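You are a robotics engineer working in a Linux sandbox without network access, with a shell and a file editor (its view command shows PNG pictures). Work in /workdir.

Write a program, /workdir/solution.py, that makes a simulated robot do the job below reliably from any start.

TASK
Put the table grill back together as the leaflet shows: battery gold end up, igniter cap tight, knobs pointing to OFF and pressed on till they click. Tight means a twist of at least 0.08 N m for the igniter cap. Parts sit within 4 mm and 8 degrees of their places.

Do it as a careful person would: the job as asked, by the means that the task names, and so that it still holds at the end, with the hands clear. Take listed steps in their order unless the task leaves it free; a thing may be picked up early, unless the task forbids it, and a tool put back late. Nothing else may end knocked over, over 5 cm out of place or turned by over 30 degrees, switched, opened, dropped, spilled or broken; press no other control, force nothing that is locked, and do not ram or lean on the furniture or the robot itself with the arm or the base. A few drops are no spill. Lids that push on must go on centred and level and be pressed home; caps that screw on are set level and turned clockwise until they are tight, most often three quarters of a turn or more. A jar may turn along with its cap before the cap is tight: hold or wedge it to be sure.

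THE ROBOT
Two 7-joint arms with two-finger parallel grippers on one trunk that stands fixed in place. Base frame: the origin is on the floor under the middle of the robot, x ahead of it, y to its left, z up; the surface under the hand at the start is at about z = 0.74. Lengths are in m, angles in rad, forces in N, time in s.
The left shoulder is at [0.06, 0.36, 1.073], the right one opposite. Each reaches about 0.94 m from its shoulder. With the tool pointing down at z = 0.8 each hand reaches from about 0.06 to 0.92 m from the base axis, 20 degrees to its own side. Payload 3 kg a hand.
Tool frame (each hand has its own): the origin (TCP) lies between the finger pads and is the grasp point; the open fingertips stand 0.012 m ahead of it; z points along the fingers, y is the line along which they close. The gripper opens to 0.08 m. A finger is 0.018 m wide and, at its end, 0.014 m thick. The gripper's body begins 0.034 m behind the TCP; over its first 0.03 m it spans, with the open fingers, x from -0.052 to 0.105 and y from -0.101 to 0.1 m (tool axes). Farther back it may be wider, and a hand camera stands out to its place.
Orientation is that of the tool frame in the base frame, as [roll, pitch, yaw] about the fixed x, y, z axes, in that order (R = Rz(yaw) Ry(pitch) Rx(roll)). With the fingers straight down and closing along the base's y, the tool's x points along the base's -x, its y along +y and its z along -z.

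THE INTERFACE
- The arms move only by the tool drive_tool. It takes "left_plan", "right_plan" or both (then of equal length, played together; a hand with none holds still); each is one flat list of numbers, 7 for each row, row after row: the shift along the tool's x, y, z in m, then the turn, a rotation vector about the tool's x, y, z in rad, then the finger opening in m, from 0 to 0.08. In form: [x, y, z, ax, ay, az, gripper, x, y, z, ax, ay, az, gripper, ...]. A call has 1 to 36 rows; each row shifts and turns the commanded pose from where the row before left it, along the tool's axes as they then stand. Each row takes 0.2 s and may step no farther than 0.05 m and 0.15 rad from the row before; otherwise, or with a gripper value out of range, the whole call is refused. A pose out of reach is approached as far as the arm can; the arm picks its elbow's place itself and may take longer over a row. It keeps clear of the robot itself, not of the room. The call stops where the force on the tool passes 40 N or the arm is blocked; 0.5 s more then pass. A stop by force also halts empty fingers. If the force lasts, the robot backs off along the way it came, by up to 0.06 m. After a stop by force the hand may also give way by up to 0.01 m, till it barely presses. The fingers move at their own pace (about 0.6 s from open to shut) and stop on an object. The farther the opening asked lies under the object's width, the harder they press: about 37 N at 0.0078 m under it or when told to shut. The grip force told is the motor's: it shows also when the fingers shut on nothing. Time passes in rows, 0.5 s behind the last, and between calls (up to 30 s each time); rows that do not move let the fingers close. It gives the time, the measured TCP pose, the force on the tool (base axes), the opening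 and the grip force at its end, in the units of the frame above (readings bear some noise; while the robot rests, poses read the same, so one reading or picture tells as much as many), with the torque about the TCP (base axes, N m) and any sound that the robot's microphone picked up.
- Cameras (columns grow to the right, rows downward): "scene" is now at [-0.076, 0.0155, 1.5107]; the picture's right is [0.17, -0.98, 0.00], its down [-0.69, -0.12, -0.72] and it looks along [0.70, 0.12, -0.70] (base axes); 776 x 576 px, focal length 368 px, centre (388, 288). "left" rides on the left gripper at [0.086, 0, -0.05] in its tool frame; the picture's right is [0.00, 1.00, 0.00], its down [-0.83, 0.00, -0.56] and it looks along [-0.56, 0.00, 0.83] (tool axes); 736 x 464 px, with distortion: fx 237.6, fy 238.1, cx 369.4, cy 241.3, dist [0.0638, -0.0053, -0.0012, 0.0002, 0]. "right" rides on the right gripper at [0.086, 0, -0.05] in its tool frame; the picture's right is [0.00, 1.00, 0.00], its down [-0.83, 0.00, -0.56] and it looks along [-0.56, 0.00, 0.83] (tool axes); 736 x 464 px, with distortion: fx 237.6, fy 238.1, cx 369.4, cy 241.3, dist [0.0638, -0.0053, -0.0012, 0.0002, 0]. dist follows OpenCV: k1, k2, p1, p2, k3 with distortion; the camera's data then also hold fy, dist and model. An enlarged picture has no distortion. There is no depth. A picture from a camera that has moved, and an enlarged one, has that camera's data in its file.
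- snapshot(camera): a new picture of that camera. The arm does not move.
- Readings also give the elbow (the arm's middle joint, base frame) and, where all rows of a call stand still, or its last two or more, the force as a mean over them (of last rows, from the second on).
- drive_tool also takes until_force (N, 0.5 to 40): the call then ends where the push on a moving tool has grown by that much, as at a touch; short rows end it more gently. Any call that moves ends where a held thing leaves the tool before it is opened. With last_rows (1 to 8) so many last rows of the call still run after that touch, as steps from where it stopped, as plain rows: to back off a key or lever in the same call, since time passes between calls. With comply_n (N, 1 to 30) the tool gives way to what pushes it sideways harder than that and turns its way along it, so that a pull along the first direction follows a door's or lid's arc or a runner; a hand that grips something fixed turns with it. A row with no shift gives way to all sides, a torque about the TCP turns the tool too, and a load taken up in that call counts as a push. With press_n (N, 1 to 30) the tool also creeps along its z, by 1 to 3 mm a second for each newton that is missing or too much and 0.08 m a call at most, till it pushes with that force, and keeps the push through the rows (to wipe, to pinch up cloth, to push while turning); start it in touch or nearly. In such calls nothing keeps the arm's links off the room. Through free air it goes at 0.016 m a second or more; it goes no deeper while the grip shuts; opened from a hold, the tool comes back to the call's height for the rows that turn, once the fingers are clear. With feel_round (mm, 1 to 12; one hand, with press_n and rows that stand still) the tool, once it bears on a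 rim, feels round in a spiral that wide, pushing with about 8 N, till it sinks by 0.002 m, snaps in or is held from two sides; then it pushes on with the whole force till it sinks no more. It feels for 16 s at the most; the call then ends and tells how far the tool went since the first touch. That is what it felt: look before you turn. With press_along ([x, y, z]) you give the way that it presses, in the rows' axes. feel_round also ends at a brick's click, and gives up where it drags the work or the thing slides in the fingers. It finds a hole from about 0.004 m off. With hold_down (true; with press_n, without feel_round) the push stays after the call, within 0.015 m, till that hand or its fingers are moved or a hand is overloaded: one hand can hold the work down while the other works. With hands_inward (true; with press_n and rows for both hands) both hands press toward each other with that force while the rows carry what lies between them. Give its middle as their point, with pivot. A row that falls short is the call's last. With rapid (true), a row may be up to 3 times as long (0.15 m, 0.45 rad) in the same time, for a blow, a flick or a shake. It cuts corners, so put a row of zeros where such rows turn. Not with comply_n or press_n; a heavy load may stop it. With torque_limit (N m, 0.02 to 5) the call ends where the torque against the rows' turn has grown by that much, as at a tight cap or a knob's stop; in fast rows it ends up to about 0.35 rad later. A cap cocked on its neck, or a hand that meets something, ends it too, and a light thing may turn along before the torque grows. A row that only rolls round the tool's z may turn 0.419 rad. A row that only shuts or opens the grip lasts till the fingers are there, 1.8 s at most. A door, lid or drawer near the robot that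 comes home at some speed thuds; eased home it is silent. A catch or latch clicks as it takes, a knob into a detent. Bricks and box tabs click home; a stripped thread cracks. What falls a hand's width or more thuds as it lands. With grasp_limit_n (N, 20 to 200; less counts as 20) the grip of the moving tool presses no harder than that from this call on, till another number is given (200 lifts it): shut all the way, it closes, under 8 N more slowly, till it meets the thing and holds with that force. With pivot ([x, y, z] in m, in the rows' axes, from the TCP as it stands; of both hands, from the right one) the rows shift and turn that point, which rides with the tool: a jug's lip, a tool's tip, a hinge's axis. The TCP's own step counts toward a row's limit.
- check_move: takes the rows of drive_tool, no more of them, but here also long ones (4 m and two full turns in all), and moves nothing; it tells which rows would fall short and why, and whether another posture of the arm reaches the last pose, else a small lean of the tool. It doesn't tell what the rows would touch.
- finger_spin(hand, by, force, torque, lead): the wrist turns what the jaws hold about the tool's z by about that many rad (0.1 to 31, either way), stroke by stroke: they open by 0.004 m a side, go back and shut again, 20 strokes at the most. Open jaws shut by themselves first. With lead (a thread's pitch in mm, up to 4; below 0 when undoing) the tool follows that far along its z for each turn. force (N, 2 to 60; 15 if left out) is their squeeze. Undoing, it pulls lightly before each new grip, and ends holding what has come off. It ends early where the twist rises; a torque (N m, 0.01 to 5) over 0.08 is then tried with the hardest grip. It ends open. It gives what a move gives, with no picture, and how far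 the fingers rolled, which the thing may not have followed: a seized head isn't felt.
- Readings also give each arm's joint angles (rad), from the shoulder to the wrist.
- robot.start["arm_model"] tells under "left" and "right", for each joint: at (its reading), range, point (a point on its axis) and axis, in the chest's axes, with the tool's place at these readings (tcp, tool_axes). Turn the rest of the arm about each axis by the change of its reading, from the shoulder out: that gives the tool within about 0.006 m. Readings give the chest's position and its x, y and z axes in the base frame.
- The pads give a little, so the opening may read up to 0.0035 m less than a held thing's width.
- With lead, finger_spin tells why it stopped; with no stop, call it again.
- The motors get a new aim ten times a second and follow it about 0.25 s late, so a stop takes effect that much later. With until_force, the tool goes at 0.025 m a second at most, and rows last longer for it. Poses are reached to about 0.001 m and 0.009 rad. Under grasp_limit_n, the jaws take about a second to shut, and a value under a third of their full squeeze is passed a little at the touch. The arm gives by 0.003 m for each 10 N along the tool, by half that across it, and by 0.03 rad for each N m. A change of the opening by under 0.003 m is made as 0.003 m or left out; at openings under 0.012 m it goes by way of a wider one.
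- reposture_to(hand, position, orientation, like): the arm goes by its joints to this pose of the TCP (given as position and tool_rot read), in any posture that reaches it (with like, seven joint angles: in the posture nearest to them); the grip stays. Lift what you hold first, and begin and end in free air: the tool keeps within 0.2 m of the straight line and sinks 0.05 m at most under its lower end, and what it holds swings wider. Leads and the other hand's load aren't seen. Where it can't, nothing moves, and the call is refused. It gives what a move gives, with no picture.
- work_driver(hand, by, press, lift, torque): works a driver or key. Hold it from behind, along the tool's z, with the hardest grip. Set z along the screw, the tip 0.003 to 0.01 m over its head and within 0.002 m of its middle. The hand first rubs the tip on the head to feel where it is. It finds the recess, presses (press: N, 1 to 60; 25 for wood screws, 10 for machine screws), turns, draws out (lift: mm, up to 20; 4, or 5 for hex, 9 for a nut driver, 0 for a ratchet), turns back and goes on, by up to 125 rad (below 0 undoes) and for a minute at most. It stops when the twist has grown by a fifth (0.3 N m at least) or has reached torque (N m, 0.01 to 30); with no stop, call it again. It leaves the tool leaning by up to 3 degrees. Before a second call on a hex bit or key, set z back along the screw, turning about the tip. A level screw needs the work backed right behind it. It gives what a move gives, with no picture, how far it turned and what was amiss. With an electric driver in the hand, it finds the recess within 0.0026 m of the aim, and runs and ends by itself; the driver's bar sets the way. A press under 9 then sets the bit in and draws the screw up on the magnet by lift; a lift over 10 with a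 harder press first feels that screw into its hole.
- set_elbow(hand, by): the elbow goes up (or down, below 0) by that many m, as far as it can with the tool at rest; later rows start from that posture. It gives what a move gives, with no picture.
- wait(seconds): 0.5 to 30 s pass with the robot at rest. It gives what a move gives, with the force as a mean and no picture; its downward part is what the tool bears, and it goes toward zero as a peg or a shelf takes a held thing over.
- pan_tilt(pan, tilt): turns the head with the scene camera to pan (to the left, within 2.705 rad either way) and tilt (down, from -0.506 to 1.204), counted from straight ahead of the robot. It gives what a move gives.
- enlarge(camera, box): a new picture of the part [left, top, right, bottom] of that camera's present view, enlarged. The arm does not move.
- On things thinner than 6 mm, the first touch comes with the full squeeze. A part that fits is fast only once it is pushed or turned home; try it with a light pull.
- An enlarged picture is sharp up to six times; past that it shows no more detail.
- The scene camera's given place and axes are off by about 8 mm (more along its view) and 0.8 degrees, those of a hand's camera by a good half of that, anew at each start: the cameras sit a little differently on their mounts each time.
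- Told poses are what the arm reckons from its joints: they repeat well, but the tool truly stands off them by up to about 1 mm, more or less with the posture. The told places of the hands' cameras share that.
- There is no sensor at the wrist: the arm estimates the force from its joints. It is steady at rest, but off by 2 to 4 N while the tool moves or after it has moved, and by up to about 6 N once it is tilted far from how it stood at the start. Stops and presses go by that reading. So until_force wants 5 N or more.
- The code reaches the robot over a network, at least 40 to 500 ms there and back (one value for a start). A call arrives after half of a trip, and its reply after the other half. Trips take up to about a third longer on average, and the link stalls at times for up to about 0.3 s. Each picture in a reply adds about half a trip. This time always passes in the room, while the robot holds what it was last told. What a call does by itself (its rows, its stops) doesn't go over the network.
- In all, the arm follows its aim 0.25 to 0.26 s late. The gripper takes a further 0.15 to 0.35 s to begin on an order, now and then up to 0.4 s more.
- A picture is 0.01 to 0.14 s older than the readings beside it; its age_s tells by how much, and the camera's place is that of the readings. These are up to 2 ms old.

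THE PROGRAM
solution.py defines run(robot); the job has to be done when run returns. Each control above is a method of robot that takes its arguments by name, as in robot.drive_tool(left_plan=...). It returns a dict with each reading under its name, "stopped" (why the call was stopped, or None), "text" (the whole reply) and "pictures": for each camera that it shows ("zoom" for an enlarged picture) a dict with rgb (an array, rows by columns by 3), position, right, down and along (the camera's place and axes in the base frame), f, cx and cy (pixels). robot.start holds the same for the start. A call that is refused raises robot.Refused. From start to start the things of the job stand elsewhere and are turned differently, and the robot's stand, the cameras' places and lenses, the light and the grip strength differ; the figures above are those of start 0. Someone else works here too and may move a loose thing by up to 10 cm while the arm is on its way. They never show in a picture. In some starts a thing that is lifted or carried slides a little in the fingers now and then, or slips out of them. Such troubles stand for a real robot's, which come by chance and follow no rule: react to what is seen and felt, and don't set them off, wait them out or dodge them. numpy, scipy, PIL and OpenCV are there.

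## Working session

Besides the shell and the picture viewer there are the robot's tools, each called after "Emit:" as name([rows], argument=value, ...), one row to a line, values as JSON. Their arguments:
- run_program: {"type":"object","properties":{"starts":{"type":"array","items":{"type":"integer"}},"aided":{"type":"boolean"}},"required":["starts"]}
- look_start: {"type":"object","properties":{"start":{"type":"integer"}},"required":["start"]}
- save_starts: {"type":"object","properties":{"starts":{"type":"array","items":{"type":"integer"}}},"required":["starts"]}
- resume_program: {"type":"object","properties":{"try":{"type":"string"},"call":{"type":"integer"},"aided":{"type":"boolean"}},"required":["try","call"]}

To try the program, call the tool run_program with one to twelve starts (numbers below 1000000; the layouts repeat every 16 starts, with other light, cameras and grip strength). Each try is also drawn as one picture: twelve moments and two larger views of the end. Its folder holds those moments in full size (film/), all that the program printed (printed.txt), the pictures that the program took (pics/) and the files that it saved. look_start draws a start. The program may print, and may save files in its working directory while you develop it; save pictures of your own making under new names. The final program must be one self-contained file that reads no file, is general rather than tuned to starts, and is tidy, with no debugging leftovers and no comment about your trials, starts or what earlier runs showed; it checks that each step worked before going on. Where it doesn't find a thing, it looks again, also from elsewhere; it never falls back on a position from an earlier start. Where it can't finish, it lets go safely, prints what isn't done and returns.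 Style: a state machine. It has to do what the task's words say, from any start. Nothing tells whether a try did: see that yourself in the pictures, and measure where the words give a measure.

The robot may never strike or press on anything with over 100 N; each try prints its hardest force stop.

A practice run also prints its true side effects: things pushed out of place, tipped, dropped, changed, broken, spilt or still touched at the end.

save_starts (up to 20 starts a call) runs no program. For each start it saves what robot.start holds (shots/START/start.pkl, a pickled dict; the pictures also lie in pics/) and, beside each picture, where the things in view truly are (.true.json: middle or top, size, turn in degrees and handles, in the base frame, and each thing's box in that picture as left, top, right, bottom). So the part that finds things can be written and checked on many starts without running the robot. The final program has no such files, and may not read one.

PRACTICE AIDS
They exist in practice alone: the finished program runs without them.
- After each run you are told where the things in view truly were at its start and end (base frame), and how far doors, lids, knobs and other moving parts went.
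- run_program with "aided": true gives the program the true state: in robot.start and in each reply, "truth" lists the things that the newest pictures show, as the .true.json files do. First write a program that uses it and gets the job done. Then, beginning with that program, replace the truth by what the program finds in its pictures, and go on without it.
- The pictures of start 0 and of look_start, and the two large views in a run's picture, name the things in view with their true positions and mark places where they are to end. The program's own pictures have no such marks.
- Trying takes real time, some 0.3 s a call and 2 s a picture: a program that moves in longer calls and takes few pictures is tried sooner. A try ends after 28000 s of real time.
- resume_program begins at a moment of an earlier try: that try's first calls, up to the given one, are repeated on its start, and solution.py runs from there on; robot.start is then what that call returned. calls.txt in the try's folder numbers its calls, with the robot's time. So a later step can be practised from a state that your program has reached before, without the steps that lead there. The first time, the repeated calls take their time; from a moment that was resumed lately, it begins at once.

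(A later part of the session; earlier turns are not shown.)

```bash
cd /workdir; ls; wc -l src/*.py solution.py; ls dev; ls runs 2>/dev/null | tail -20
```

```text
data
dev
pics
runs
shots
solution.py
src
start0
   222 src/10_geometry.py
   104 src/20_shapes.py
   160 src/25_kinds.py
   204 src/30_vision.py
   188 src/35_finder.py
   414 src/40_planner.py
   161 src/50_robot.py
   582 src/60_job.py
  2125 solution.py
  4160 total
build.py
e1.py
e2.py
e3.py
e4.py
e5.py
e6.py
ed.py
explib.py
grill.json
he0.npy
hl.npy
hooks.py
hr.npy
lg.py
lib.py
m_grill.py
m_knob.py
m_new.py
m_pad.py
m_parts.py
m_right.py
meas.py
mont.py
rl.py
sf.py
shapefit.py
t3.py
t_cal.py
t_col.py
t_cup.py
t_err.py
t_find.py
t_geo.py
t_hard.py
t_no.py
t_plan.py
t_post.py
t_re.py
t_stat.py
t_sur.py
t_truth.py
t_tum.py
x_chaos.py
x_roll.py
017_start32
017_start33
017_start34
017_start35
017_start36
017_start37
017_start38
017_start39
018_start40
018_start41
018_start42
018_start43
018_start44
018_start45
018_start46
018_start47
018_start48
018_start49
018_start50
018_start51
```

```bash
cd /workdir; cat src/60_job.py | head -300
```

```text
# ---------------------------------------------------------------- what is known of the table

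WORKTOP = [[x, y, z] for x, z in ((0.5, TABLE_Z), (1.15, 1.05)) for y in (-0.6, 0.85)]
UNITS = np.array([0.5 * MM] * 3 + [0.002] * 3)


class Bench:
    """The grill, its seats, and all things as they were last seen."""

    def __init__(self):
        self.grill, self.seats = Thing(GRILL, np.eye(4)), leaflet_seats()
        self.things, self.outline = [self.grill], None
        self.lost = []  # things that were not where they should have been

    def fitted(self):
        return [self.grill] + [seat.thing for seat in self.seats if seat.thing]

    def loose(self):
        return [thing for thing in self.things if thing not in self.fitted()]

    def strays(self):
        """Loose parts that lie in or on the grill."""
        return [thing for thing in self.loose()
                if not on_table(thing) and np.abs((inv(self.grill.pose) @ thing.pose)[:2, 3]).max() < 0.125]

    def missing(self):
        kinds = [GRILL, LEAFLET, HOLDER] + [seat.kind for seat in self.seats]
        for thing in self.things:
            kinds.remove(thing.kind.part)
        return kinds

    def goal(self, seat, near=None):
        """A seat's pose; of those that are as good, the one nearest to a given pose."""
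        base = seat.within.thing if seat.within else self.grill
        pose = (base.pose if base else self.goal(seat.within)) @ seat.pose
        return pose if near is None else min(seat.kind.likes(pose), key=lambda like: apart(like, near)[1])

    def out_of_reach(self):
        """By how much the farthest empty seat lies too far from both shoulders."""
        return max(min(math.dist(self.goal(seat)[:2, 3], shoulder(hand)[:2]) for hand in SIDES)
                   for seat in self.seats if not seat.thing) - FARTHEST

    def forget(self, thing):
        self.things, self.lost = without(self.things, thing), [thing] + self.lost

    def last_places(self):
        """Where parts such as the missing ones were lost."""
        return [thing.pose[:2, 3] for thing in self.lost if thing.kind.part in self.missing()][:2]

    def haunts(self):
        """Where to look for the missing parts: where they were lost, then all over the table."""
        last = self.last_places()
        grid = [place for place in itertools.product((0.6, 0.77, 0.94), np.arange(-0.7, 1, 0.18))
                if within(self.outline, place) > -0.02 and math.dist(place, self.grill.pose[:2, 3]) > 0.08]
        return last + sorted(grid, key=lambda place: math.dist(place, last[0]) if last else 0)

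    def candidates(self, kind):
        """Groups of loose things of which one has to be moved next, the most pressing group first."""
        parts = [thing for thing in self.loose() if thing.kind.part is kind]
        tumbled_ones = [[thing] for lying in TUMBLED for thing in parts if thing.kind is lying]
        return list(filter(None, [self.strays()[:1]] if self.strays() else
                           [[thing for thing in parts if thing.kind is kind], *tumbled_ones]))

    def match(self, views, thing, spans, slack=np.zeros(6), pivot=None, guess=None):
        guess = thing.pose if guess is None else guess
        return fit(views, thing.kind.shape, guess, spans, slack, bodies(without(self.things, thing)), pivot)

    def follow(self, view, thing, shift, turn, least=0.6, anchor=False):
        """Finds a thing that can only have slid and turned on what it rests on. Returns whether it was found.

        An anchor tells where the hand truly is: a part tells its height, the grill all of its place.
        """
        turn *= thing.kind.turns <= 4
        askew = 0.1 * (thing in self.loose() and propped(thing))
        pose, support = self.match([view], thing, [shift, shift, 0.003 * anchor, 0, 0, turn],
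                                   [0, 0, MM + 0.05 * askew, askew, askew, 0])
        if support < least or hole_vote(view, thing.kind, pose, bodies(without(self.things, thing))) < -0.6:
            return False
        error = (thing.pose - pose)[:3, 3] * (1 if anchor and thing is self.grill else np.array([0, 0, not askew]))
        if anchor:
            view.hand.correct(view, error)
        change = shifted(pose, *error) @ inv(thing.pose)
        for rider in self.fitted() if thing is self.grill else [thing]:
            rider.pose = change @ rider.pose
        return True

    def refresh(self, view, things):
        """Corrects the poses of those of the things that a close view shows."""
        for thing in things:
            if thing.kind is not LEAFLET and view.inside(view.project(corners_of(thing))).all():
                self.follow(view, thing, 0.009, 0.08)

    def anchor(self, view):
        """Finds the grill in a hand's view. Returns whether it is still about where it was."""
        return any(self.follow(view, self.grill, shift, 3 * shift, least, anchor=True)
                   for shift, least in ((0.004, 0.62), (0.012, 0.5)))

    def locate(self, views, thing, near):
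        """Finds a part that lies in the grill near a pose, perhaps askew. Returns the share of its edges found."""
        turns, slack = thing.kind.turns <= 4, [0, 0, 0, 0.04, 0.04, 0]
        fits = [self.match(views, thing, [0.004, 0.004, MM, 0, 0, 0.1 * turns], np.multiply(slack, 0.3), guess=near)]
        for shift, tilt, turn in ((0.008, 0, 0.15), (0.012, 0.3, 0.3)):
            if likeliest(fits)[1] < 0.85:
                fits.append(self.match(views, thing, [shift] * 3 + [tilt, tilt, turn * turns], slack, guess=near))
        thing.pose, support = likeliest(fits)
        return support

    def is_home(self, thing, seat):
        goal, shape = self.goal(seat, thing.pose), thing.kind.shape
        aside = np.linalg.norm((apply(thing.pose, shape.middle) - apply(goal, shape.middle))[:2])
        proud = np.abs(corners_of(thing) - apply(goal, shape.corners))[:, 2].max()
        turned = apart(thing.pose, goal)[1] if thing.kind.turns <= 4 else tilt_of(thing.pose)
        LOG.append(f"aside {aside / MM:.1f} proud {proud / MM:.1f} turned {turned / DEG:.1f}")  #DEV
        return aside < 3.2 * MM and proud < 2.5 * MM and turned < 6 * DEG


def align_mount(hand, grill, pads, sightings):
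    """Finds the camera's mount and the grill's pose that explain how the pads and the grill were seen."""
    def poses(values):
        return nudge(values[:6]), grill.pose @ frame(values[6:9], values[9])

    def misses(values):
        (mount, pose), lift = poses(values), frame([0, 0, 0.07])
        return np.concatenate([twist_of(inv(pose @ lift) @ told @ mount @ seen @ lift) / UNITS
                               for told, seen in sightings] + [(pads[0] @ mount @ pads[1])[:3, 3] / (0.2 * MM)])

    guess = np.r_[twist_of(hand.camera.mount), np.zeros(4)]
    hand.camera.mount, grill.pose = poses(least_squares(misses, guess, loss="soft_l1").x)


# ---------------------------------------------------------------- the job

CAP_TORQUE = 0.2  # N m; tight is 0.08


class Assembly:
    """A state machine: each state does one step, checks it, and returns the next state or raises Trouble."""

    def __init__(self, robot):
        self.link, self.bench = Link(robot), Bench()
        self.scene = Camera(self.link, "scene")
        self.hands = {name: Hand(self.link, name) for name in SIDES}
        self.uncalibrated = [*self.hands.values(), self.scene]
        self.hand = self.hands["left"]  # the one at work
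        self.move = self.thing = self.seat = None
        self.held = None  # the pose of the part in the tool's axes
        self.views = []  # of the part since it was let go
        self.unreviewed = []  # seats filled in the present step of the leaflet
        self.haunts, self.searches = [], []  # where a search has still to look, and its views so far
        self.stale = False  # whether the table has to be surveyed again
        self.patience, self.moves_left, self.bumps = 25, 90, 0

    def run(self):
        state = self.find_grill
        while state and self.patience > -4:
            try:
                state = state()
            except Trouble as trouble:
                print(f"{state.__name__}: {trouble}")
                state, self.patience = self.recover, self.patience - 1
        undone = [seat.kind.name for seat in self.bench.seats if not seat.thing]
        print(f"Not fitted: {', '.join(undone)}." if undone else "The grill is put together.")

    # ---- states that find the things

    def find_grill(self):
        self.park(*self.hands.values())
        found = spot(self.chart_table(), [GRILL], [], (0.02, 0.015, 0.02))
        if not found:
            raise Trouble("the grill is not in sight")
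        self.bench.grill.pose = found[0].pose
        return self.calibrate_hand

    def calibrate_hand(self):
        """Finds how a hand's camera is mounted, from its pads and from several views of the grill."""
        hand, grill, pads, sightings = self.uncalibrated[0], self.bench.grill, None, []
        if hand is self.scene:
            return self.calibrate_scene
        side, place = SIDES[hand.name], grill.pose[:3, 3] + [-0.07, 0, 0.18]
        line = (place - shoulder(hand.name)) * [1, 1, 0]
        place -= unit(line) * max(np.linalg.norm(line) - 0.76, 0)
        for heading, lean in ((0.7, 0), (-0.2, 0.35), (-1.3, 0)):
            self.go(hand, tool_pose(place, side * heading, lean=lean), 0.02)
            if not pads:
                shape, tool = hand.body
                view = hand.look(apply(tool, shape.points), 0.02)
                seen, support = fit([view], shape, tool, [0.018] * 3 + [0] * 3, [0] * 3 + [0.015] * 3, pivot=tool)
                if support < 0.6:
                    continue
                pads = inv(tool) @ view.told, inv(view.pose) @ seen
                hand.camera.mount = inv(pads[1] @ pads[0])
            view, seen = hand.look(corners_of(grill), 0.02), grill.pose
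            for reach in (0.012 if sightings else 0.05, 0.004):
                seen, support = fit([view], GRILL_SHAPE, seen, [reach, reach, 0.008, 0, 0, 0.06],
                                    [0, 0, 0, 0.03, 0.03, 0])
            if support > 0.6:
                sightings.append((view.told, inv(view.pose) @ seen))
                align_mount(hand, grill, pads, sightings)
        if len(sightings) < 2:
            raise Trouble(f"the {hand.name} camera does not show the fingers and the grill")
        self.uncalibrated.remove(hand)
        return self.calibrate_hand

    def calibrate_scene(self):
        self.park(*self.hands.values())
        view = self.scene.look(corners_of(self.bench.grill), 0.04)
        seen, support = fit([view], GRILL_SHAPE, self.bench.grill.pose, [0.045, 0.045, 0.04, 0, 0, 0.05],
                            [0, 0, 0, 0.02, 0.02, 0])
        if support < 0.65:
            raise Trouble("the scene camera does not show the grill where the hands saw it")
        self.scene.mount = inv(view.told) @ self.bench.grill.pose @ inv(seen) @ view.pose
        self.uncalibrated.remove(self.scene)
        return self.survey

    def survey(self):
        """Finds all things on the table anew, with the arms out of the way."""
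        bench, self.stale = self.bench, False
        self.park(*self.hands.values())
        if not bench.follow(self.scene.look(corners_of(bench.grill), 0.1), bench.grill, 0.11, 0.3):
            raise Trouble("the grill is not in sight")
        bench.things = bench.fitted() + [thing for thing in bench.loose() if thing.kind.then or propped(thing)]
        bench.things += spot(self.chart_table(), [LEAFLET], bench.things, (0.02, 0.02, 0))
        low, high = bench.outline[:, 1].min() + 0.2, bench.outline[:, 1].max() - 0.2
        for y in np.linspace(low, high, math.ceil((high - low) / 0.28) + 1):
            view = self.scene.look([[0.5, y, TABLE_Z], [1.02, y, TABLE_Z + 0.04],
                                    [0.75, y - 0.24, TABLE_Z], [0.75, y + 0.24, TABLE_Z]])
            bench.things += spot(Chart(view, bench.outline), bench.missing(), bench.things)
        self.haunts = bench.haunts()
        return self.search

    def search(self):
        """Looks from close by for parts that are still missing, whichever way up they lie."""
        bench, wanted = self.bench, [kind for kind in self.bench.missing() if kind.grips]
        if self.stale and not self.haunts:
            return self.survey
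        if not wanted or not self.haunts:
            self.patience -= 4 * bool(wanted)
            return self.choose
        point = np.array([*self.haunts.pop(0), TABLE_Z])
        if self.look_down_on(point, self.searches[-2:]):
            view = self.hand.look([point], 0.15)
            self.searches.append(view)
            bench.refresh(view, bench.loose())
            bench.things += spot(Chart(view, bench.outline), wanted, bench.things, (0.008, 0.008, 0.002))
        return self.search

    # ---- states that move a part

    def choose(self):
        bench = self.bench
        empty = [seat for seat in bench.seats if not seat.thing]
        kind = empty[0].kind if empty else None
        self.moves_left, self.bumps = self.moves_left - 1, 0
        if self.moves_left < 0 or self.patience <= 0:
            return self.finish
        if any(seat.kind is not kind for seat in self.unreviewed):
            return self.review
        if not empty:
            return self.finish
        if self.stale:
            return self.survey
        if bench.out_of_reach() > 0:
            return self.pull_grill
        if not bench.candidates(kind):
            raise Trouble(f"no {kind.name} is in sight")
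        for loose in bench.candidates(kind):
            goals = {seat: bench.goal(seat) for seat in empty if seat.kind is kind is loose[0].kind}
            if move := next_move(bench.things, loose, bench.outline, goals):
                self.move, self.hand, self.thing, self.seat = move, self.hands[move.hand], move.thing, move.place.seat
                self.thing.pose, self.thing.tries = move.pick.pose, self.thing.tries + 1
                return self.approach
        self.patience -= 4
        raise Trouble(f"there is no way to move the {loose[0].kind.name}")

    def pull_grill(self):
        """Draws the grill by the neck of its igniter just far enough for the hands to get at all its seats."""
        bench, grill = self.bench, self.bench.grill
        picks = stands(Relief(bench.things), GRILL, grill.pose, GRILL.makeshifts)
        if not picks:
            raise Trouble("the grill is out of reach")
        name, grip = shortlist(picks)[0]
        hand = self.hand = self.hands[name]
        self.go(hand, shifted(grill.pose @ grip.pose, z=0.065), grip.opening)
        if not bench.anchor(hand.look(corners_of(grill))) or not hand.sink(grill.pose @ grip.pose, 0.02, 0):
            raise Trouble("the grill is no longer where it was")
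        hand.set_jaws(0, grasp_limit_n=200)
        hand.move(shifted(hand.pose, *-(1.1 * bench.out_of_reach() + 0.008) * grill.pose[:3, 0]), step=4 * MM)
        hand.set_jaws(grip.opening)
        hand.lift(0.08)
        return self.survey

    def approach(self):
        """Goes over the part and looks where exactly it and its neighbours lie."""
        bench, hand, thing, move = self.bench, self.hand, self.thing, self.move
        self.go(hand, shifted(thing.pose @ move.grip.pose, z=0.065), move.grip.opening)
        view = hand.look(corners_of(thing), 0.05)
        if not bench.follow(view, thing, 0.016, 0.1, 0.6 if on_table(thing) else 0.4, anchor=True):
            bench.forget(thing)
```

```bash
cd /workdir; cat src/60_job.py | tail -n +301
```

```text
            raise Trouble(f"the {thing.kind.name} is no longer where it was")
        bench.refresh(view, without(bench.loose(), thing))
        cost, rise = rate(Relief(without(bench.things, thing)), hand.name, move.grip, thing.pose[None],
                          move.grip.opening, spare_depth(thing))
        move.pick = Stand(cost[0], thing.pose, rise[0])
        if np.isinf(move.pick.cost):
            return self.choose
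        return self.grasp if move.grip.width else self.slide

    def slide(self):
        """Draws the part along the table under the shut fingertips."""
        hand, thing, move = self.hand, self.thing, self.move
        tool = thing.pose @ move.grip.pose
        hand.sink(tool, 0.025 if thing.kind is CUP else 3 * MM, -2 * MM)
        if hand.pose[2, 3] > tool[2, 3] + 0.025:
            raise Trouble(f"something is in the way over the {thing.kind.name}")
        hand.press(8)
        start = hand.pose
        hand.move(shifted(start, *(move.place.pose - thing.pose)[:2, 3]), step=0.008, **hand.pressing(8))
        thing.pose = shifted(thing.pose, *(hand.pose - start)[:2, 3])
        hand.lift(0.065)
        return self.check_spot

    def grasp(self):
        hand, thing, grip = self.hand, self.thing, self.move.grip
        tool = shifted(thing.pose @ grip.pose, z=self.move.pick.rise)
        if not hand.sink(tool, 0.02, 0):
            raise Trouble(f"something is in the way beside the {thing.kind.name}")
        hand.set_jaws(0, grasp_limit_n=20 if thing.kind is CUP else 200)
        least = 0 if grip in thing.kind.makeshifts else grip.width - 4.5 * MM
        if not hand.holds or not least < hand.width < grip.width + 2.5 * MM:
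            hand.set_jaws(grip.opening)
            raise Trouble(f"the {thing.kind.name} is not between the fingers")
        self.held = inv(tool) @ thing.pose
        if not hand.lift(0.04, 0.01):
            raise Trouble(f"the {thing.kind.name} has not come along")
        return self.carry

    def carry(self):
        """Takes the part over its place and looks how it sits in the fingers."""
        bench, hand, thing, place = self.bench, self.hand, self.thing, self.move.place
        relief, tool = Relief(without(bench.things, thing)), place.pose @ inv(self.held)
        rise = max(relief.hand_rise(hand.name, tool[None], hand.width)[0, 3] + 0.005, thing.kind.entry + 0.025,
                   relief.rise(thing.kind.shape.surface(6 * MM), place.pose[None])[0, 3] + 0.012)
        if place.seat:
            rise = max(rise, OVER_GRILL - place.pose[2, 3])
        if not hand.travel(shifted(tool, z=rise), relief, load=(thing.kind.shape, self.held)) or not hand.holds:
            raise Trouble(f"the {thing.kind.name} has not arrived")
        thing.pose = hand.pose @ self.held
        if self.move.grip in thing.kind.makeshifts:
            return self.lay_down
        view, fits = hand.look(corners_of(thing), 0.03), []
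        for shift, turn in ((0.008, 0.15), (0.018, 0.6), (0.05, 0.1)):
            if not fits or likeliest(fits)[1] < 0.8:
                fits.append(bench.match([view], thing, [shift, 0, min(shift, 0.02), 0.03, turn, 0],
                                        [0, MM, 0, 0, 0, 0.02], hand.pose))
        pose, support = likeliest(fits)
        if support > 0.65:
            thing.pose, self.held = pose, inv(hand.pose) @ pose
            return self.aim if place.seat else self.rake if place.raked else self.lay_down
        if place.seat or place.raked:
            raise Trouble(f"the {thing.kind.name} has slipped in the fingers")
        return self.lay_down

    def rake(self):
        """Dips the grate in behind a part that the fingers cannot get at, draws it out, and takes the grate back."""
        hand, stroke = self.hand, self.move.place
        self.move, self.stale = replace(self.move, place=self.move.pick), True
        if not hand.sink(stroke.pose @ inv(self.held), 0.02, 0):
            raise Trouble(f"something is in the way behind the {stroke.raked.kind.name}")
        start = hand.pose
        hand.move(shifted(start, *stroke.pull), step=5 * MM, until_force=10)
        stroke.raked.pose = shifted(stroke.raked.pose, *(hand.pose - start)[:2, 3])
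        hand.move(shifted(hand.pose, *-6 * MM * unit(stroke.pull)))
        return self.carry

    def lay_down(self):
        """Lays the part on the table, from where it will be taken another way."""
        hand, thing, move = self.hand, self.thing, self.move
        tool = move.place.pose @ inv(self.held)
        hand.sink(tool, 0.02, 0.5 * MM)
        if hand.holds and hand.pose[2, 3] > tool[2, 3] + 11 * MM and self.bumped():
            raise Trouble(f"something is in the way under the {thing.kind.name}")
        self.let_go(move.grip.opening)
        if move.place.turned:
            thing.kind, thing.pose = move.place.turned.kind, move.place.turned.pose
        return self.check_spot

    def aim(self):
        """Looks where exactly the seat is, and whether the hand has room there as it holds the part now."""
        bench, hand, thing, move, seat = self.bench, self.hand, self.thing, self.move, self.seat
        view = hand.look([move.place.pose[:3, 3]], 0.13)
        if not bench.anchor(view):
            raise Trouble("the grill is no longer where it was")
        if seat.within:
            bench.follow(view, seat.within.thing, 0.002, 0.01)
        goal, grip = bench.goal(seat, thing.pose), replace(move.grip, pose=inv(self.held))
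        cost, rise = rate(Relief(without(bench.things, thing)), hand.name, grip, goal[None], release_opening(grip),
                          thing.kind.drop)
        distance, angle = apart(grip.pose, move.grip.pose)
        if np.isinf(cost[0]) and (distance > 3 * MM or angle > 0.04):
            raise Trouble(f"the {thing.kind.name} cannot be put in as it is held now")
        move.place = Stand(cost[0], goal, rise[0] if np.isfinite(cost[0]) else move.place.rise, seat)
        return {CAP: self.set_cap_on, KNOB: self.press_knob_on}.get(thing.kind, self.put_in)

    def put_in(self):
        """Lowers the part until it is in its seat, or so deep in its guides that it will drop in."""
        hand, place, entry = self.hand, self.move.place, self.thing.kind.entry
        tool, rise = place.pose @ inv(self.held), place.rise + 0.5 * MM
        deep_enough = tool[2, 3] + max(rise + 2.5 * MM, entry - 18 * MM)
        hand.sink(tool, max(entry, rise) + 0.008, rise)
        if hand.holds and hand.pose[2, 3] > deep_enough:
            if self.bumps == 0 and self.bumped():
                return self.carry
            hand.press(8, feel_round=3)
        if hand.holds and hand.pose[2, 3] > deep_enough:
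            if self.bumped():
                return self.carry
            if self.thing.kind is BATTERY:
                raise Trouble("the battery does not go in")
        self.let_go(release_opening(self.move.grip))
        return self.check_seat

    def press_knob_on(self):
        hand, tool = self.hand, self.move.place.pose @ inv(self.held)
        hand.sink(tool, 0.02, 0.012)
        clicked = hand.press(8)
        if not clicked and hand.pose[2, 3] > tool[2, 3] + 5 * MM:
            clicked = hand.press(12, feel_round=3)
        clicked = clicked or hand.press(18) or hand.press(30)
        if clicked or not hand.move(shifted(hand.pose, z=0.04), step=0.003, until_force=8):
            self.let_go(release_opening(self.move.grip))
            return self.check_seat
        if self.bumped():
            return self.carry
        raise Trouble("the knob does not click")

    def set_cap_on(self):
        hand, tool = self.hand, self.move.place.pose @ inv(self.held)
        hand.sink(tool, 0.028, 0.013)
        hand.press(6)
        if not hand.holds:
            raise Trouble("the cap has slipped out of the fingers")
        if hand.pose[2, 3] > tool[2, 3] + 9 * MM:
            if self.bumped():
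                return self.carry
            raise Trouble("the cap does not go onto its neck")
        hand.set_jaws(release_opening(self.move.grip))
        self.held, self.thing.pose, self.views = None, self.move.place.pose, []
        return self.screw_cap_down

    def screw_cap_down(self):
        """Turns the cap in strokes that keep the fingers off the firebox, until it resists twice running."""
        hand, stalls = self.hand, 0
        start = tool_pose(self.thing.pose[:3, 3] + [0, 0, 0.028], yaw_of(self.bench.grill.pose) + 0.7)
        for _ in range(30):
            hand.move(start)
            reply = self.link.call("finger_spin", hand=hand.name, by=1.6, force=30, torque=CAP_TORQUE, lead=2)
            stalls = stalls + 1 if "twist" in (reply["stopped"] or "") else 0
            if stalls == 2:
                hand.move(start)
                hand.lift(0.06)
                return self.check_seat
        raise Trouble("the cap does not get tight")

    # ---- states that check

    def check_spot(self):
        """Looks how the part has come to lie on the table."""
        bench, thing = self.bench, self.thing
        view = self.hand.look(corners_of(thing), 0.04)
        if not bench.follow(view, thing, 0.008, 0.1, 0.8) and not bench.follow(view, thing, 0.025, 0.9):
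            bench.forget(thing)
            raise Trouble(f"the {thing.kind.name} is not where it was let go")
        return self.choose

    def check_seat(self):
        """Looks how the part lies in its seat; in doubt, from more sides. Only then does it count as fitted."""
        bench, thing, seat = self.bench, self.thing, self.seat
        goal = bench.goal(seat, thing.pose)
        view = self.hand.look(apply(goal, thing.kind.shape.corners), 0.06)
        bench.anchor(view)
        self.views.append(view)
        support = bench.locate(self.views, thing, goal)
        faint = thing.kind in (CUP, BURNER, GRATE) and len(self.views) > 1  # steel on steel
        if bench.is_home(thing, seat) and support > (0.45 if faint else 0.7 - 0.03 * len(self.views)):
            seat.thing = thing
            self.unreviewed.append(seat)
            return self.choose
        if len(self.views) < 3:
            return self.change_view
        if support < (0.45 if faint else 0.6):
            bench.forget(thing)
            raise Trouble(f"the {thing.kind.name} is not where it was let go")
        print(f"The {thing.kind.name} is not in its seat yet.")
        return self.choose

    def change_view(self):
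        self.look_down_on(apply(self.thing.pose, self.thing.kind.shape.middle), self.views)
        return self.check_seat

    def review(self):
        """Before the next step of the leaflet, looks whether the parts of this one have stayed in their seats."""
        bench, seats, self.unreviewed = self.bench, self.unreviewed[:-1], []
        if seats:
            points = np.vstack([corners_of(seat.thing) for seat in seats])
            self.look_down_on(points.mean(0))
            view = self.hand.look(points, 0.06)
            bench.anchor(view)
        while seats:
            seat = seats.pop()
            thing, seat.thing = seat.thing, None
            if bench.locate([view], thing, thing.pose) < 0.5 or not bench.is_home(thing, seat):
                self.thing, self.seat, self.views, self.unreviewed = thing, seat, [view], seats
                return self.change_view
            seat.thing = thing
        return self.choose

    # ---- states that get out of trouble, and the end

    def recover(self):
        """Has a part that is still held laid down on the table; then everything is looked at again."""
        bench, hand, thing, move = self.bench, self.hand, self.thing, self.move
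        self.link.call("wait", seconds=1)
        self.stale = True
        if move:
            move.grip.cost += 0.3  # so that the next attempt differs
        if self.held is not None and hand.holds:
            hand.lift(0.06)
            hold = {(hand.name, move.grip): move.pick} if thing.kind is not BATTERY else None
            relay = relay_move(Relief(without(bench.things, thing)), bench.outline, thing, hold, hold,
                               [] if move.place.seat else [move.place.pose])[0]
            self.move = relay or replace(move, place=move.pick)
            return self.carry
        if self.held is not None:
            bench.forget(thing)
            self.held = None
        self.haunts = bench.last_places()[:1]
        return self.finish if self.patience <= 0 else self.find_grill if self.uncalibrated else self.search

    def finish(self):
        self.park(*self.hands.values())

    # ---- helpers

    def chart_table(self):
        view = self.scene.look(WORKTOP)
        if (outline := table_outline(view)) is None:
            raise Trouble("the table is not in sight")
        self.bench.outline = outline
        return Chart(view, outline, 1)

    def bumped(self):
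        """Counts a touch that came too early. Returns whether to try once more."""
        self.bumps += 1
        return self.bumps < 3

    def let_go(self, opening):
        self.hand.set_jaws(opening)
        self.held, self.thing.pose, self.views = None, self.move.place.pose, []
        self.hand.lift(0.065)

    def look_down_on(self, point, earlier=()):
        """Brings a hand's camera over a point, on another side than in the earlier views. Returns whether it can."""
        found = vantage(Relief(self.bench.things), point, [view.pose[:3, 3] for view in earlier], self.hand.name)
        if found:
            self.hand = self.hands[found[0]]
            self.go(self.hand, found[1])
        return bool(found)

    def go(self, hand, target, opening=None):
        self.park(*(other for other in self.hands.values() if other is not hand or hand.twisted))
        if not hand.travel(target, Relief(self.bench.things), opening):
            raise Trouble(f"the {hand.name} hand has not got where it should")

    def park(self, *hands):
        for hand in hands:
            hand.park(Relief(self.bench.things))


def run(robot):
    Assembly(robot).run()
```

```bash
cd /workdir; cat src/40_planner.py
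```

```text
# ---------------------------------------------------------------- reach and room

SIDES = {"left": 1, "right": -1}
FULL_REACH = 0.712  # from the shoulder to the wrist, just short of a straight arm
STEEPEST = 0.55  # the cosine of the most that the fingers lean
HAND_EYE = (0.086, 0, -0.05)  # where the camera rides, in the tool's axes
MARGINS = (2, 4, 7, 12, 25)  # mm of room to the side
CRAMPED = np.array([2.5, 1.0, 0.4, 0.1, 0.0])  # what it costs to have no more than that
ELBOW_ROOM = 0.2  # what lies this near to a part may be in its way
OVER_GRILL = TABLE_Z + 0.105  # clear of it, wherever someone may have pushed it
FARTHEST = 0.885  # from a shoulder to a seat, on the level
DETOUR = 3.0  # what it costs to lay a part down on the way


def shoulder(hand):
    return np.array([0.06, 0.36 * SIDES[hand], 1.073])


def wrist(hand, tools):
    along = tools[:, :3, 2]
    line = tools[:, :3, 3] - 0.207 * along - shoulder(hand)
    return shoulder(hand) + line - 0.088 * unit(line - along * (line * along).sum(1, keepdims=True))


def stretch(hand, tools):
    return np.linalg.norm(wrist(hand, tools) - shoulder(hand), axis=1)


def headings(hand, tools):
    """Which way the arm points, and how far the hand is turned against it, within the last joint's range."""
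    line = tools[:, :3, 3] - shoulder(hand)
    bearing = np.arctan2(line[:, 1], line[:, 0]) - SIDES[hand] * math.pi / 4
    return bearing, wrap(np.arctan2(-tools[:, 0, 1], tools[:, 1, 1]) - bearing)


def reach_cost(hand, tools):
    """How awkward each pose, and the way straight up from it, is for the arm; infinite where it cannot get."""
    length = np.maximum(stretch(hand, tools), stretch(hand, frame([0, 0, 0.07]) @ tools))
    turn = np.abs(headings(hand, tools)[1])
    inline = (unit(wrist(hand, tools) - shoulder(hand)) * tools[:, :3, 2]).sum(1)
    cost = (np.maximum(length - 0.67, 0) / 0.04) ** 2 + 0.05 * turn + 3 * np.maximum(turn - 2.4, 0)
    cost += 8 * np.maximum(inline - 0.55, 0)
    return np.where((length < FULL_REACH) & (turn < 2.74) & (inline < 0.8), cost, np.inf)


class Relief:
    """How high things stand at each millimetre of the table, widened by each of the MARGINS."""

    CORNER, SIZE = np.array([0.3, -0.8]), np.array([1000, 1800])

    def __init__(self, things):
        heights = np.full(self.SIZE.prod(), TABLE_Z, np.float32)
        for thing in things:
            points, normals, _ = thing.kind.shape.surface(2 * MM)
            points = apply(thing.pose, points[normals @ thing.pose[2, :3] > 0.02])
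            np.maximum.at(heights, self.cells(points), np.float32(points[:, 2]))
        layers = [heights.reshape(self.SIZE)]
        for more in np.diff((0,) + MARGINS):
            layers.append(cv2.dilate(layers[-1], np.uint8(np.hypot(*np.ogrid[-more:more + 1, -more:more + 1])
                                                          < more + 0.3)))
        self.heights = cv2.merge(layers[1:]).reshape(-1, len(MARGINS))

    def cells(self, points):
        x, y = (np.clip((points[..., k] - self.CORNER[k]) / MM, 0, self.SIZE[k] - 1).astype(int) for k in (0, 1))
        return x * self.SIZE[1] + y

    def overlap(self, points):
        """How far each set of points would have to rise to be clear, for each margin."""
        return (self.heights[self.cells(points)] - np.float32(points[..., 2:])).max(-2)

    def rise(self, hull, poses):
        """The same for a body at poses that differ only by shifts and by turns about the vertical."""
        points = hull[0][hull[1] @ poses[0, 2, :3] < -0.02]
        return self.overlap(points @ poses[:, :3, :3].transpose(0, 2, 1) + poses[:, None, :3, 3])

    def hand_rise(self, hand, tools, opening):
        under = np.vstack([circle(radius, -75, count=24) for radius in (20, 45, 70, 95, 120)]) * MM
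        return np.maximum(self.rise(hand_hull(round(opening / MM)), tools),
                          self.overlap(wrist(hand, tools)[:, None] + under)[:, 3:4])


def route(hand, start, end, opening, relief, load=None):
    """Poses that lead up, across and down, clear of everything. load is a held shape and its pose in the tool."""
    def numbers(pose):
        _, roll, lean = Rotation.from_matrix(pose[:3, :3] @ FINGERS_DOWN).as_euler("ZXY")
        return np.r_[pose[:3, 3], sum(headings(hand, pose[None]))[0], roll, -lean]

    a, b = numbers(start), numbers(end)
    count = 2 + int(max(np.linalg.norm((b - a)[:3]) / 0.04, np.abs(b - a)[3:].sum() / 0.14))
    for _ in range(3):
        tools = np.array([tool_pose(row[:3], *row[3:]) for row in np.linspace(a, b, count)])
        inward = unit((shoulder(hand) - wrist(hand, tools)) * [1, 1, 0])
        tools[:, :3, 3] += inward * np.maximum(stretch(hand, tools) - FULL_REACH, 0)[:, None]
        cruise = OVER_GRILL + 0.02
        for tool in tools[:, None]:
            rise = relief.hand_rise(hand, tool, opening)[0, -1]
            if load:
                rise = max(rise, relief.rise(load[0].surface(6 * MM), tool @ load[1])[0, -1])
            cruise = max(cruise, tool[0, 2, 3] + rise + 0.018)
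        if cruise < min(a[2], b[2]) + 2 * MM:
            break
        a[2], b[2] = max(a[2], cruise), max(b[2], cruise)
    return [tools[0], *tools, tools[-1], end]


def vantage(relief, point, eyes, favourite):
    """A hand and its pose for a steep look at a point, from another side than the eyes have seen it; or None."""
    height, options = max(point[2] + 0.1, TABLE_Z + 0.17), []
    for heading, lean, slant, more in itertools.product(np.arange(24) * 15 * DEG, (0, 0.2, 0.4), (0.2, 0.4), (0, 0.05)):
        tool = tool_pose([0, 0, height + more], heading, lean=lean)
        eye, ahead = apply(tool, HAND_EYE), np.array([math.cos(heading), math.sin(heading), 0])
        tool = shifted(tool, *(point - eye - ahead * (eye - point)[2] * math.tan(lean + slant))[:2])
        cost = 2 * lean + slant + 20 * more + sum(3 * max(unit((point - old)[:2]) @ ahead[:2], 0) for old in eyes)
        options += [(cost + reach_cost(hand, tool[None])[0] + (hand != favourite), hand, tool) for hand in SIDES]
    for cost, hand, tool in sorted(options, key=lambda option: option[0]):
        if np.isfinite(cost) and relief.hand_rise(hand, tool[None], 0.04)[0, -1] < -0.02:
            return hand, tool
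    return None


# ---------------------------------------------------------------- choosing hands and grips

@dataclass
class Stand:
    """A way for a hand to hold a part that lies at a pose, raised as far as the hand needs."""
    cost: float
    pose: np.ndarray
    rise: float = 0.0
    seat: Seat = None  # if the part is fitted there
    raked: Thing = None  # if the part is a grate that draws this thing along from there,
    pull: np.ndarray = None  # by so much
    turned: Thing = None  # what a tumbled part becomes when it is let go there


@dataclass
class Move:
    thing: Thing
    hand: str
    grip: Grip
    pick: Stand
    place: Stand

    @property
    def cost(self):
        return self.grip.cost + self.pick.cost + self.place.cost


def without(things, *left_out):
    return [thing for thing in things if thing not in left_out]


def on_table(thing):
    return corners_of(thing)[:, 2].min() < TABLE_Z + 0.015


def propped(thing):
    return thing.pose[2, 3] > TABLE_Z + 5 * MM or tilt_of(thing.pose) > 0.03


def movable(thing):
    return bool(thing.kind.grips) and thing.kind is not BATTERY and on_table(thing) and thing.tries < 3


def release_opening(grip):
    return max(grip.width + (4 if grip.width > 45 * MM else 6) * MM, 13 * MM)


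def rate(relief, hand, grip, poses, opening, drop=0.0):
    """The cost of holding a part at each of the poses, and how far over it the hand has to stop."""
    tools = poses @ grip.pose
    cost, rise = reach_cost(hand, tools), np.zeros(len(poses))
    near = np.flatnonzero(np.isfinite(cost))
    if len(near):
        rises = np.maximum(relief.hand_rise(hand, tools[near], opening), 0)
        costs = np.where(rises <= drop, CRAMPED + rises / (12 * MM), np.inf)
        cost[near] += costs.min(1)
        rise[near] = rises[np.arange(len(near)), costs.argmin(1)]
    return cost, rise


def easiest(relief, choice, poses):
    """For each of the poses, the least cost of taking a part from there by a choice of grips."""
    return np.min([grip.cost + rate(relief, hand, grip, poses, grip.opening)[0]
                   for hand, grip in itertools.product(SIDES, choice)], axis=0)


def stands(relief, kind, pose, choice, drop=0.0, seat=None):
    """The best Stand for each hand and grip (of a choice) that can take a part from a pose, or put it in a seat there."""
    poses, found = np.array(kind.likes(pose)), {}
    for hand, grip in itertools.product(SIDES, choice):
        if pose[2, :3] @ grip.pose[:3, 2] < (-0.999 if seat and kind is CAP else -STEEPEST):
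            cost, rise = rate(relief, hand, grip, poses, release_opening(grip) if seat else grip.opening, drop)
            best = cost.argmin()
            if np.isfinite(cost[best]):
                found[hand, grip] = Stand(cost[best], poses[best], rise[best], seat)
    return found


def spare_depth(thing):
    """By how much the fingers may stay short of their proper depth on a part. That is for parts in the grill."""
    return min(thing.kind.drop, 6 * MM) * (not on_table(thing))


def cheapest(options):
    return min((stand.cost + grip.cost for (_, grip), stand in options.items()), default=np.inf)


def shortlist(options):
    """The cheapest few of each family of grips."""
    families = {}
    for hand, grip in sorted(options, key=lambda key: key[1].cost + options[key].cost):
        family = hand, *np.rint(grip.pose[:3, 1]), round(2 * grip.pose[2, 0])
        families.setdefault(family, (hand, grip))
    return list(families.values())[:6]


@functools.cache
def sole(kind, spacing):
    """Points all over the oblong that a part takes up on the table."""
    low, high = kind.shape.low / MM, kind.shape.high / MM
    return box(low[0], high[0], low[1], high[1], 1, 2).surface(spacing)


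def free_poses(relief, outline, kind, border=0.02):
    """Poses on the table with room all round, and not too near its edge."""
    yaws = np.arange(24 // min(kind.turns, 2)) * math.pi / 12
    low, high = np.maximum(outline.min(0), Relief.CORNER), np.minimum(outline.max(0), [0.95, 1.0])
    places = [place for place in itertools.product(*map(np.arange, low, high, (0.015, 0.02)))
              if within(outline, place) > border + 0.5 * kind.shape.high[:2].max()]
    poses = np.tile([frame([0, 0, TABLE_Z], yaw) for yaw in yaws], (len(places), 1, 1))
    poses[:, :2, 3] = np.repeat(places, len(yaws), axis=0)
    return poses[relief.rise(sole(kind, 20 * MM), poses)[:, 3] < 0]


def relay_move(relief, outline, thing, picks, places, shunned=()):
    """A move to a spot on the table from which the part can be taken as the places need. Returns it and its cost."""
    if not picks or not places:
        return None, np.inf
    kind, both = thing.kind, (picks, places)
    poses = free_poses(relief, outline, kind)
    for spot in shunned:
        poses = poses[np.linalg.norm((poses - spot)[:, :3, 3], axis=1) > 1.2 * ELBOW_ROOM]
    flips = [frame(yaw=yaw) for yaw in (0, math.pi)[:kind.turns]]
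    keys = [list(itertools.product(shortlist(options), flips)) for options in both]

    def costs(how):
        return [np.array([options[hand, grip].cost + grip.cost + how(hand, grip, poses @ flip)
                          for (hand, grip), flip in some]) for options, some in zip(both, keys)]

    rough = sum(cost.min(0) for cost in costs(lambda hand, grip, poses: reach_cost(hand, poses @ grip.pose)))
    rough += np.linalg.norm(poses[:, :3, 3] - thing.pose[:3, 3], axis=1)
    order = np.argsort(rough)[:np.isfinite(rough).sum()]
    candidates, best = poses, (None, np.inf)
    for batch in np.array_split(order, len(order) // 200 + 1):
        if not len(batch) or rough[batch[0]] > best[1] - 0.5:
            break
        poses = candidates[batch]
        down, up = costs(lambda hand, grip, poses: rate(relief, hand, grip, poses, grip.opening)[0])
        total = down.min(0) + up.min(0) + np.linalg.norm(poses[:, :3, 3] - thing.pose[:3, 3], axis=1)
        spot_number = total.argmin()
        if total[spot_number] < best[1]:
            key, flip = keys[0][down[:, spot_number].argmin()]
            best = Move(thing, *key, picks[key], Stand(0.0, poses[spot_number] @ flip)), total[spot_number]
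    return best


def ways_out(relief, outline, thing):
    """Straight tracks along the table to where a part can be gripped, the best for each bearing, with their costs."""
    kind, lengths, found = thing.kind, np.arange(18) * 0.012, []
    easy = sorted(kind.grips, key=lambda grip: grip.cost)[:16]
    for bearing in np.arange(36) * 10 * DEG:
        poses = np.array([shifted(thing.pose, length * math.cos(bearing), length * math.sin(bearing))
                          for length in lengths])
        clear = relief.rise(sole(kind, 5 * MM), poses) < 0
        free = [number == 0 or clear[number, min(number // 2, 2)] and within(outline, pose[:3, 3]) > 0.06
                for number, pose in enumerate(poses)]
        poses = poses[:(free + [False]).index(False)]
        after = np.min([easiest(relief, easy, poses @ flip) for flip in kind.likes(np.eye(4))], axis=0)
        costs = after[1:] + after[:-1] + 3 * lengths[1:len(poses)]
        if np.isfinite(costs).any():
            found.append((costs.min(), poses[:costs.argmin() + 2]))
    return sorted(found, key=lambda way: way[0])


def touches(relief, thing):
    """The best ways, as hands and grips, to set shut fingertips into a part."""
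    found = []
    for hand, top in itertools.product(SIDES, thing.kind.tops):
        top, costs = apply(thing.pose, np.array(top) * MM), {}
        bearing = math.atan2(*(top - shoulder(hand))[1::-1])
        for roll, lean, spin in itertools.product(range(-36, 37, 12), range(0, 37, 6), range(0, 360, 15)):
            tilt = math.hypot(roll, lean)
            tool = tool_pose(top, bearing, roll * DEG, lean * DEG) @ frame([0, 0, -TIP - 0.2 * tilt * MM], spin * DEG)
            touch = Grip(inv(thing.pose) @ tool, 0.0, 0.0, tilt / 10)
            costs[touch] = touch.cost + rate(relief, hand, touch, thing.pose[None], 0)[0][0]
        found += [(hand, touch) for touch in sorted(costs, key=costs.get)[:40] if np.isfinite(costs[touch])]
    return found


def slide_move(relief, thing, ways):
    """A slide along one of the ways, under the shut fingertips."""
    moves = []
    for (cost, track), (hand, touch) in itertools.product(ways[:8], touches(relief, thing)):
        lever, ahead = touch.pose[:3, 3] * [1, 1, 0], unit(apply(inv(track[0]), track[-1, :3, 3]))
        swerve = (1.2 * np.linalg.norm(lever) - lever @ ahead) / 0.02
        moves.append(Move(thing, hand, touch, Stand(rate(relief, hand, touch, track, 0)[0].max(), track[0]),
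                          Stand(cost + swerve, track[-1])))
    return min((move for move in moves if np.isfinite(move.cost)), key=lambda move: move.cost, default=None)


def strokes(thing, cost, track, slope):
    """Strokes along a track for a grate that slopes down to its end +x, which dips in behind the part."""
    pull, points = (track[-1] - track[0])[:3, 3], corners_of(thing) - [*thing.pose[:2, 3], TABLE_Z]
    back, height = -unit(pull), min(13 * MM, 0.55 * points[:, 2].max())
    behind = (points @ back + np.maximum((points[:, 2] - height - 3 * MM) / math.tan(slope), 7 * MM)).max() + 7 * MM
    edge = frame([*thing.pose[:2, 3] + behind * back[:2], TABLE_Z + height], math.atan2(back[1], back[0]), slope)
    return [Stand(cost + abs(aside) / 70, edge @ frame([-GRATE_SHAPE.high[0], aside * MM, 0]),
                  raked=thing, pull=pull - 0.01 * back) for aside in range(-28, 29, 7)]


def rake_stands(relief, thing, ways):
    """The best stroke for each hand and grip with which a grate can draw a part along one of the ways."""
    found, shares = {}, np.linspace(0, 1, 6)
    for slope in (20 * DEG, 27 * DEG, 34 * DEG):
        plans = [stroke for cost, track in ways for stroke in strokes(thing, cost, track, slope)]
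        poses = np.array([[shifted(plan.pose, *share * plan.pull) for share in shares] for plan in plans])
        room = np.array([np.where(relief.rise(GRATE_SHAPE.surface(6 * MM), path).max(0) < 0, CRAMPED, np.inf).min()
                         + plan.cost for plan, path in zip(plans, poses)])
        clear = np.flatnonzero(np.isfinite(room))
        for hand, grip in itertools.product(SIDES, RAKE_GRIPS if len(clear) else ()):
            flip = frame(yaw=math.pi * (grip.pose[0, 2] < 0))
            costs = rate(relief, hand, grip, poses[clear].reshape(-1, 4, 4) @ flip, grip.width)[0]
            costs = room[clear] + costs.reshape(len(clear), -1).max(1)
            if costs.min() < (found[hand, grip].cost if (hand, grip) in found else np.inf):
                plan = plans[clear[costs.argmin()]]
                found[hand, grip] = replace(plan, cost=costs.min(), pose=plan.pose @ flip)
    return found


def tipping_grips(kind):
    """The grips by which a tumbled part can be turned, on a bare table."""
    return [grip for grip in kind.grips
            if all(tool[2, 2] < -STEEPEST and apply(tool, hand_hull(round(grip.opening / MM))[0])[:, 2].min() > 0
                   for tool in (grip.pose, kind.tipping @ grip.pose))]


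def turning_stands(relief, outline, thing):
    """For each hand and grip, the best spot to set a tumbled part down, turned onto its next side."""
    kind, found = thing.kind, {}
    spots = np.random.default_rng(0).permutation(free_poses(relief, outline, kind.then, 0.07))[:600]
    onward = tipping_grips(kind.then) if kind.then.then else sorted(kind.then.grips, key=lambda grip: grip.cost)[:4]
    after = easiest(relief, onward, spots) + np.linalg.norm((spots - thing.pose)[:, :3, 3], axis=1)
    for hand, grip in itertools.product(SIDES, tipping_grips(kind)):
        costs = after + rate(relief, hand, grip, spots @ kind.tipping, grip.opening)[0]
        if np.isfinite(costs).any():
            spot = spots[costs.argmin()]
            found[hand, grip] = Stand(costs.min(), spot @ kind.tipping, turned=Thing(kind.then, spot))
    return found


def make_room(things, kept, spots, outline):
    """A move that takes the part nearest to some spots (poses) away from them. The kept parts stay."""
    def nearness(other):
        return min(np.linalg.norm((other.pose - spot)[:3, 3]) for spot in spots)

    for other in sorted(filter(movable, without(things, *kept)), key=nearness):
        if nearness(other) < ELBOW_ROOM:
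            relief = Relief(without(things, other))
            picks = stands(relief, other.kind, other.pose, other.kind.grips)
            if move := relay_move(relief, outline, other, picks, picks, spots)[0]:
                return move
    return None


def bring(things, loose, outline, places):
    """A move that takes one of some loose parts, all alike, to its place, or else makes that possible."""
    if not loose or not places:
        return None
    kind, reliefs = loose[0].kind, {thing: Relief(without(things, thing)) for thing in loose}
    choice = list(dict.fromkeys(kind.grips + [grip for _, grip in places]))
    picks = {thing: stands(reliefs[thing], kind, thing.pose, choice, spare_depth(thing))
             or stands(reliefs[thing], kind, thing.pose, kind.makeshifts, spare_depth(thing)) for thing in loose}
    direct = min((Move(thing, *key, pick, places[key]) for thing in loose for key, pick in picks[thing].items()
                  if key in places), key=lambda move: move.cost, default=None)
    if direct and direct.cost < cheapest(places) + DETOUR:
        return direct
    at_hand = sorted(filter(picks.get, loose), key=lambda thing: cheapest(picks[thing]))
    for thing in at_hand:
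        relay, cost = relay_move(reliefs[thing], outline, thing, picks[thing], places)
        if direct or relay:
            return direct if direct and direct.cost < cost + DETOUR / 2 else relay
    for thing in at_hand:
        wish = relay_move(Relief(without(things, *filter(movable, things))), outline, thing, picks[thing], places)[0]
        if move := wish and make_room(things, [thing], [wish.place.pose], outline):
            return move
    for thing in sorted(filter(on_table, without(loose, *at_hand)), key=lambda thing: thing.pose[0, 3]):
        ways = ways_out(reliefs[thing], outline, thing)
        rakes = [other for other in things if other.kind is GRATE and kind is not GRATE and on_table(other)]
        if move := ways and (slide_move(reliefs[thing], thing, ways)
                             or bring(things, rakes, outline, rake_stands(reliefs[thing], thing, ways))):
            return move
    return None


def next_move(things, loose, outline, goals):
    """A move that brings a loose part nearer to the hardest of the seats (goals maps them to poses), or rights it."""
    kind, relief = loose[0].kind, Relief(without(things, *loose))
    options = [stands(relief, kind, goal, kind.grips, kind.drop, seat) for seat, goal in goals.items()]
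    places = (turning_stands(relief, outline, *loose) if kind.then else
              max(filter(None, options), key=cheapest, default=None))
    return places and (bring(things, loose, outline, places)
                       or make_room(things, loose, [thing.pose for thing in loose], outline))
```

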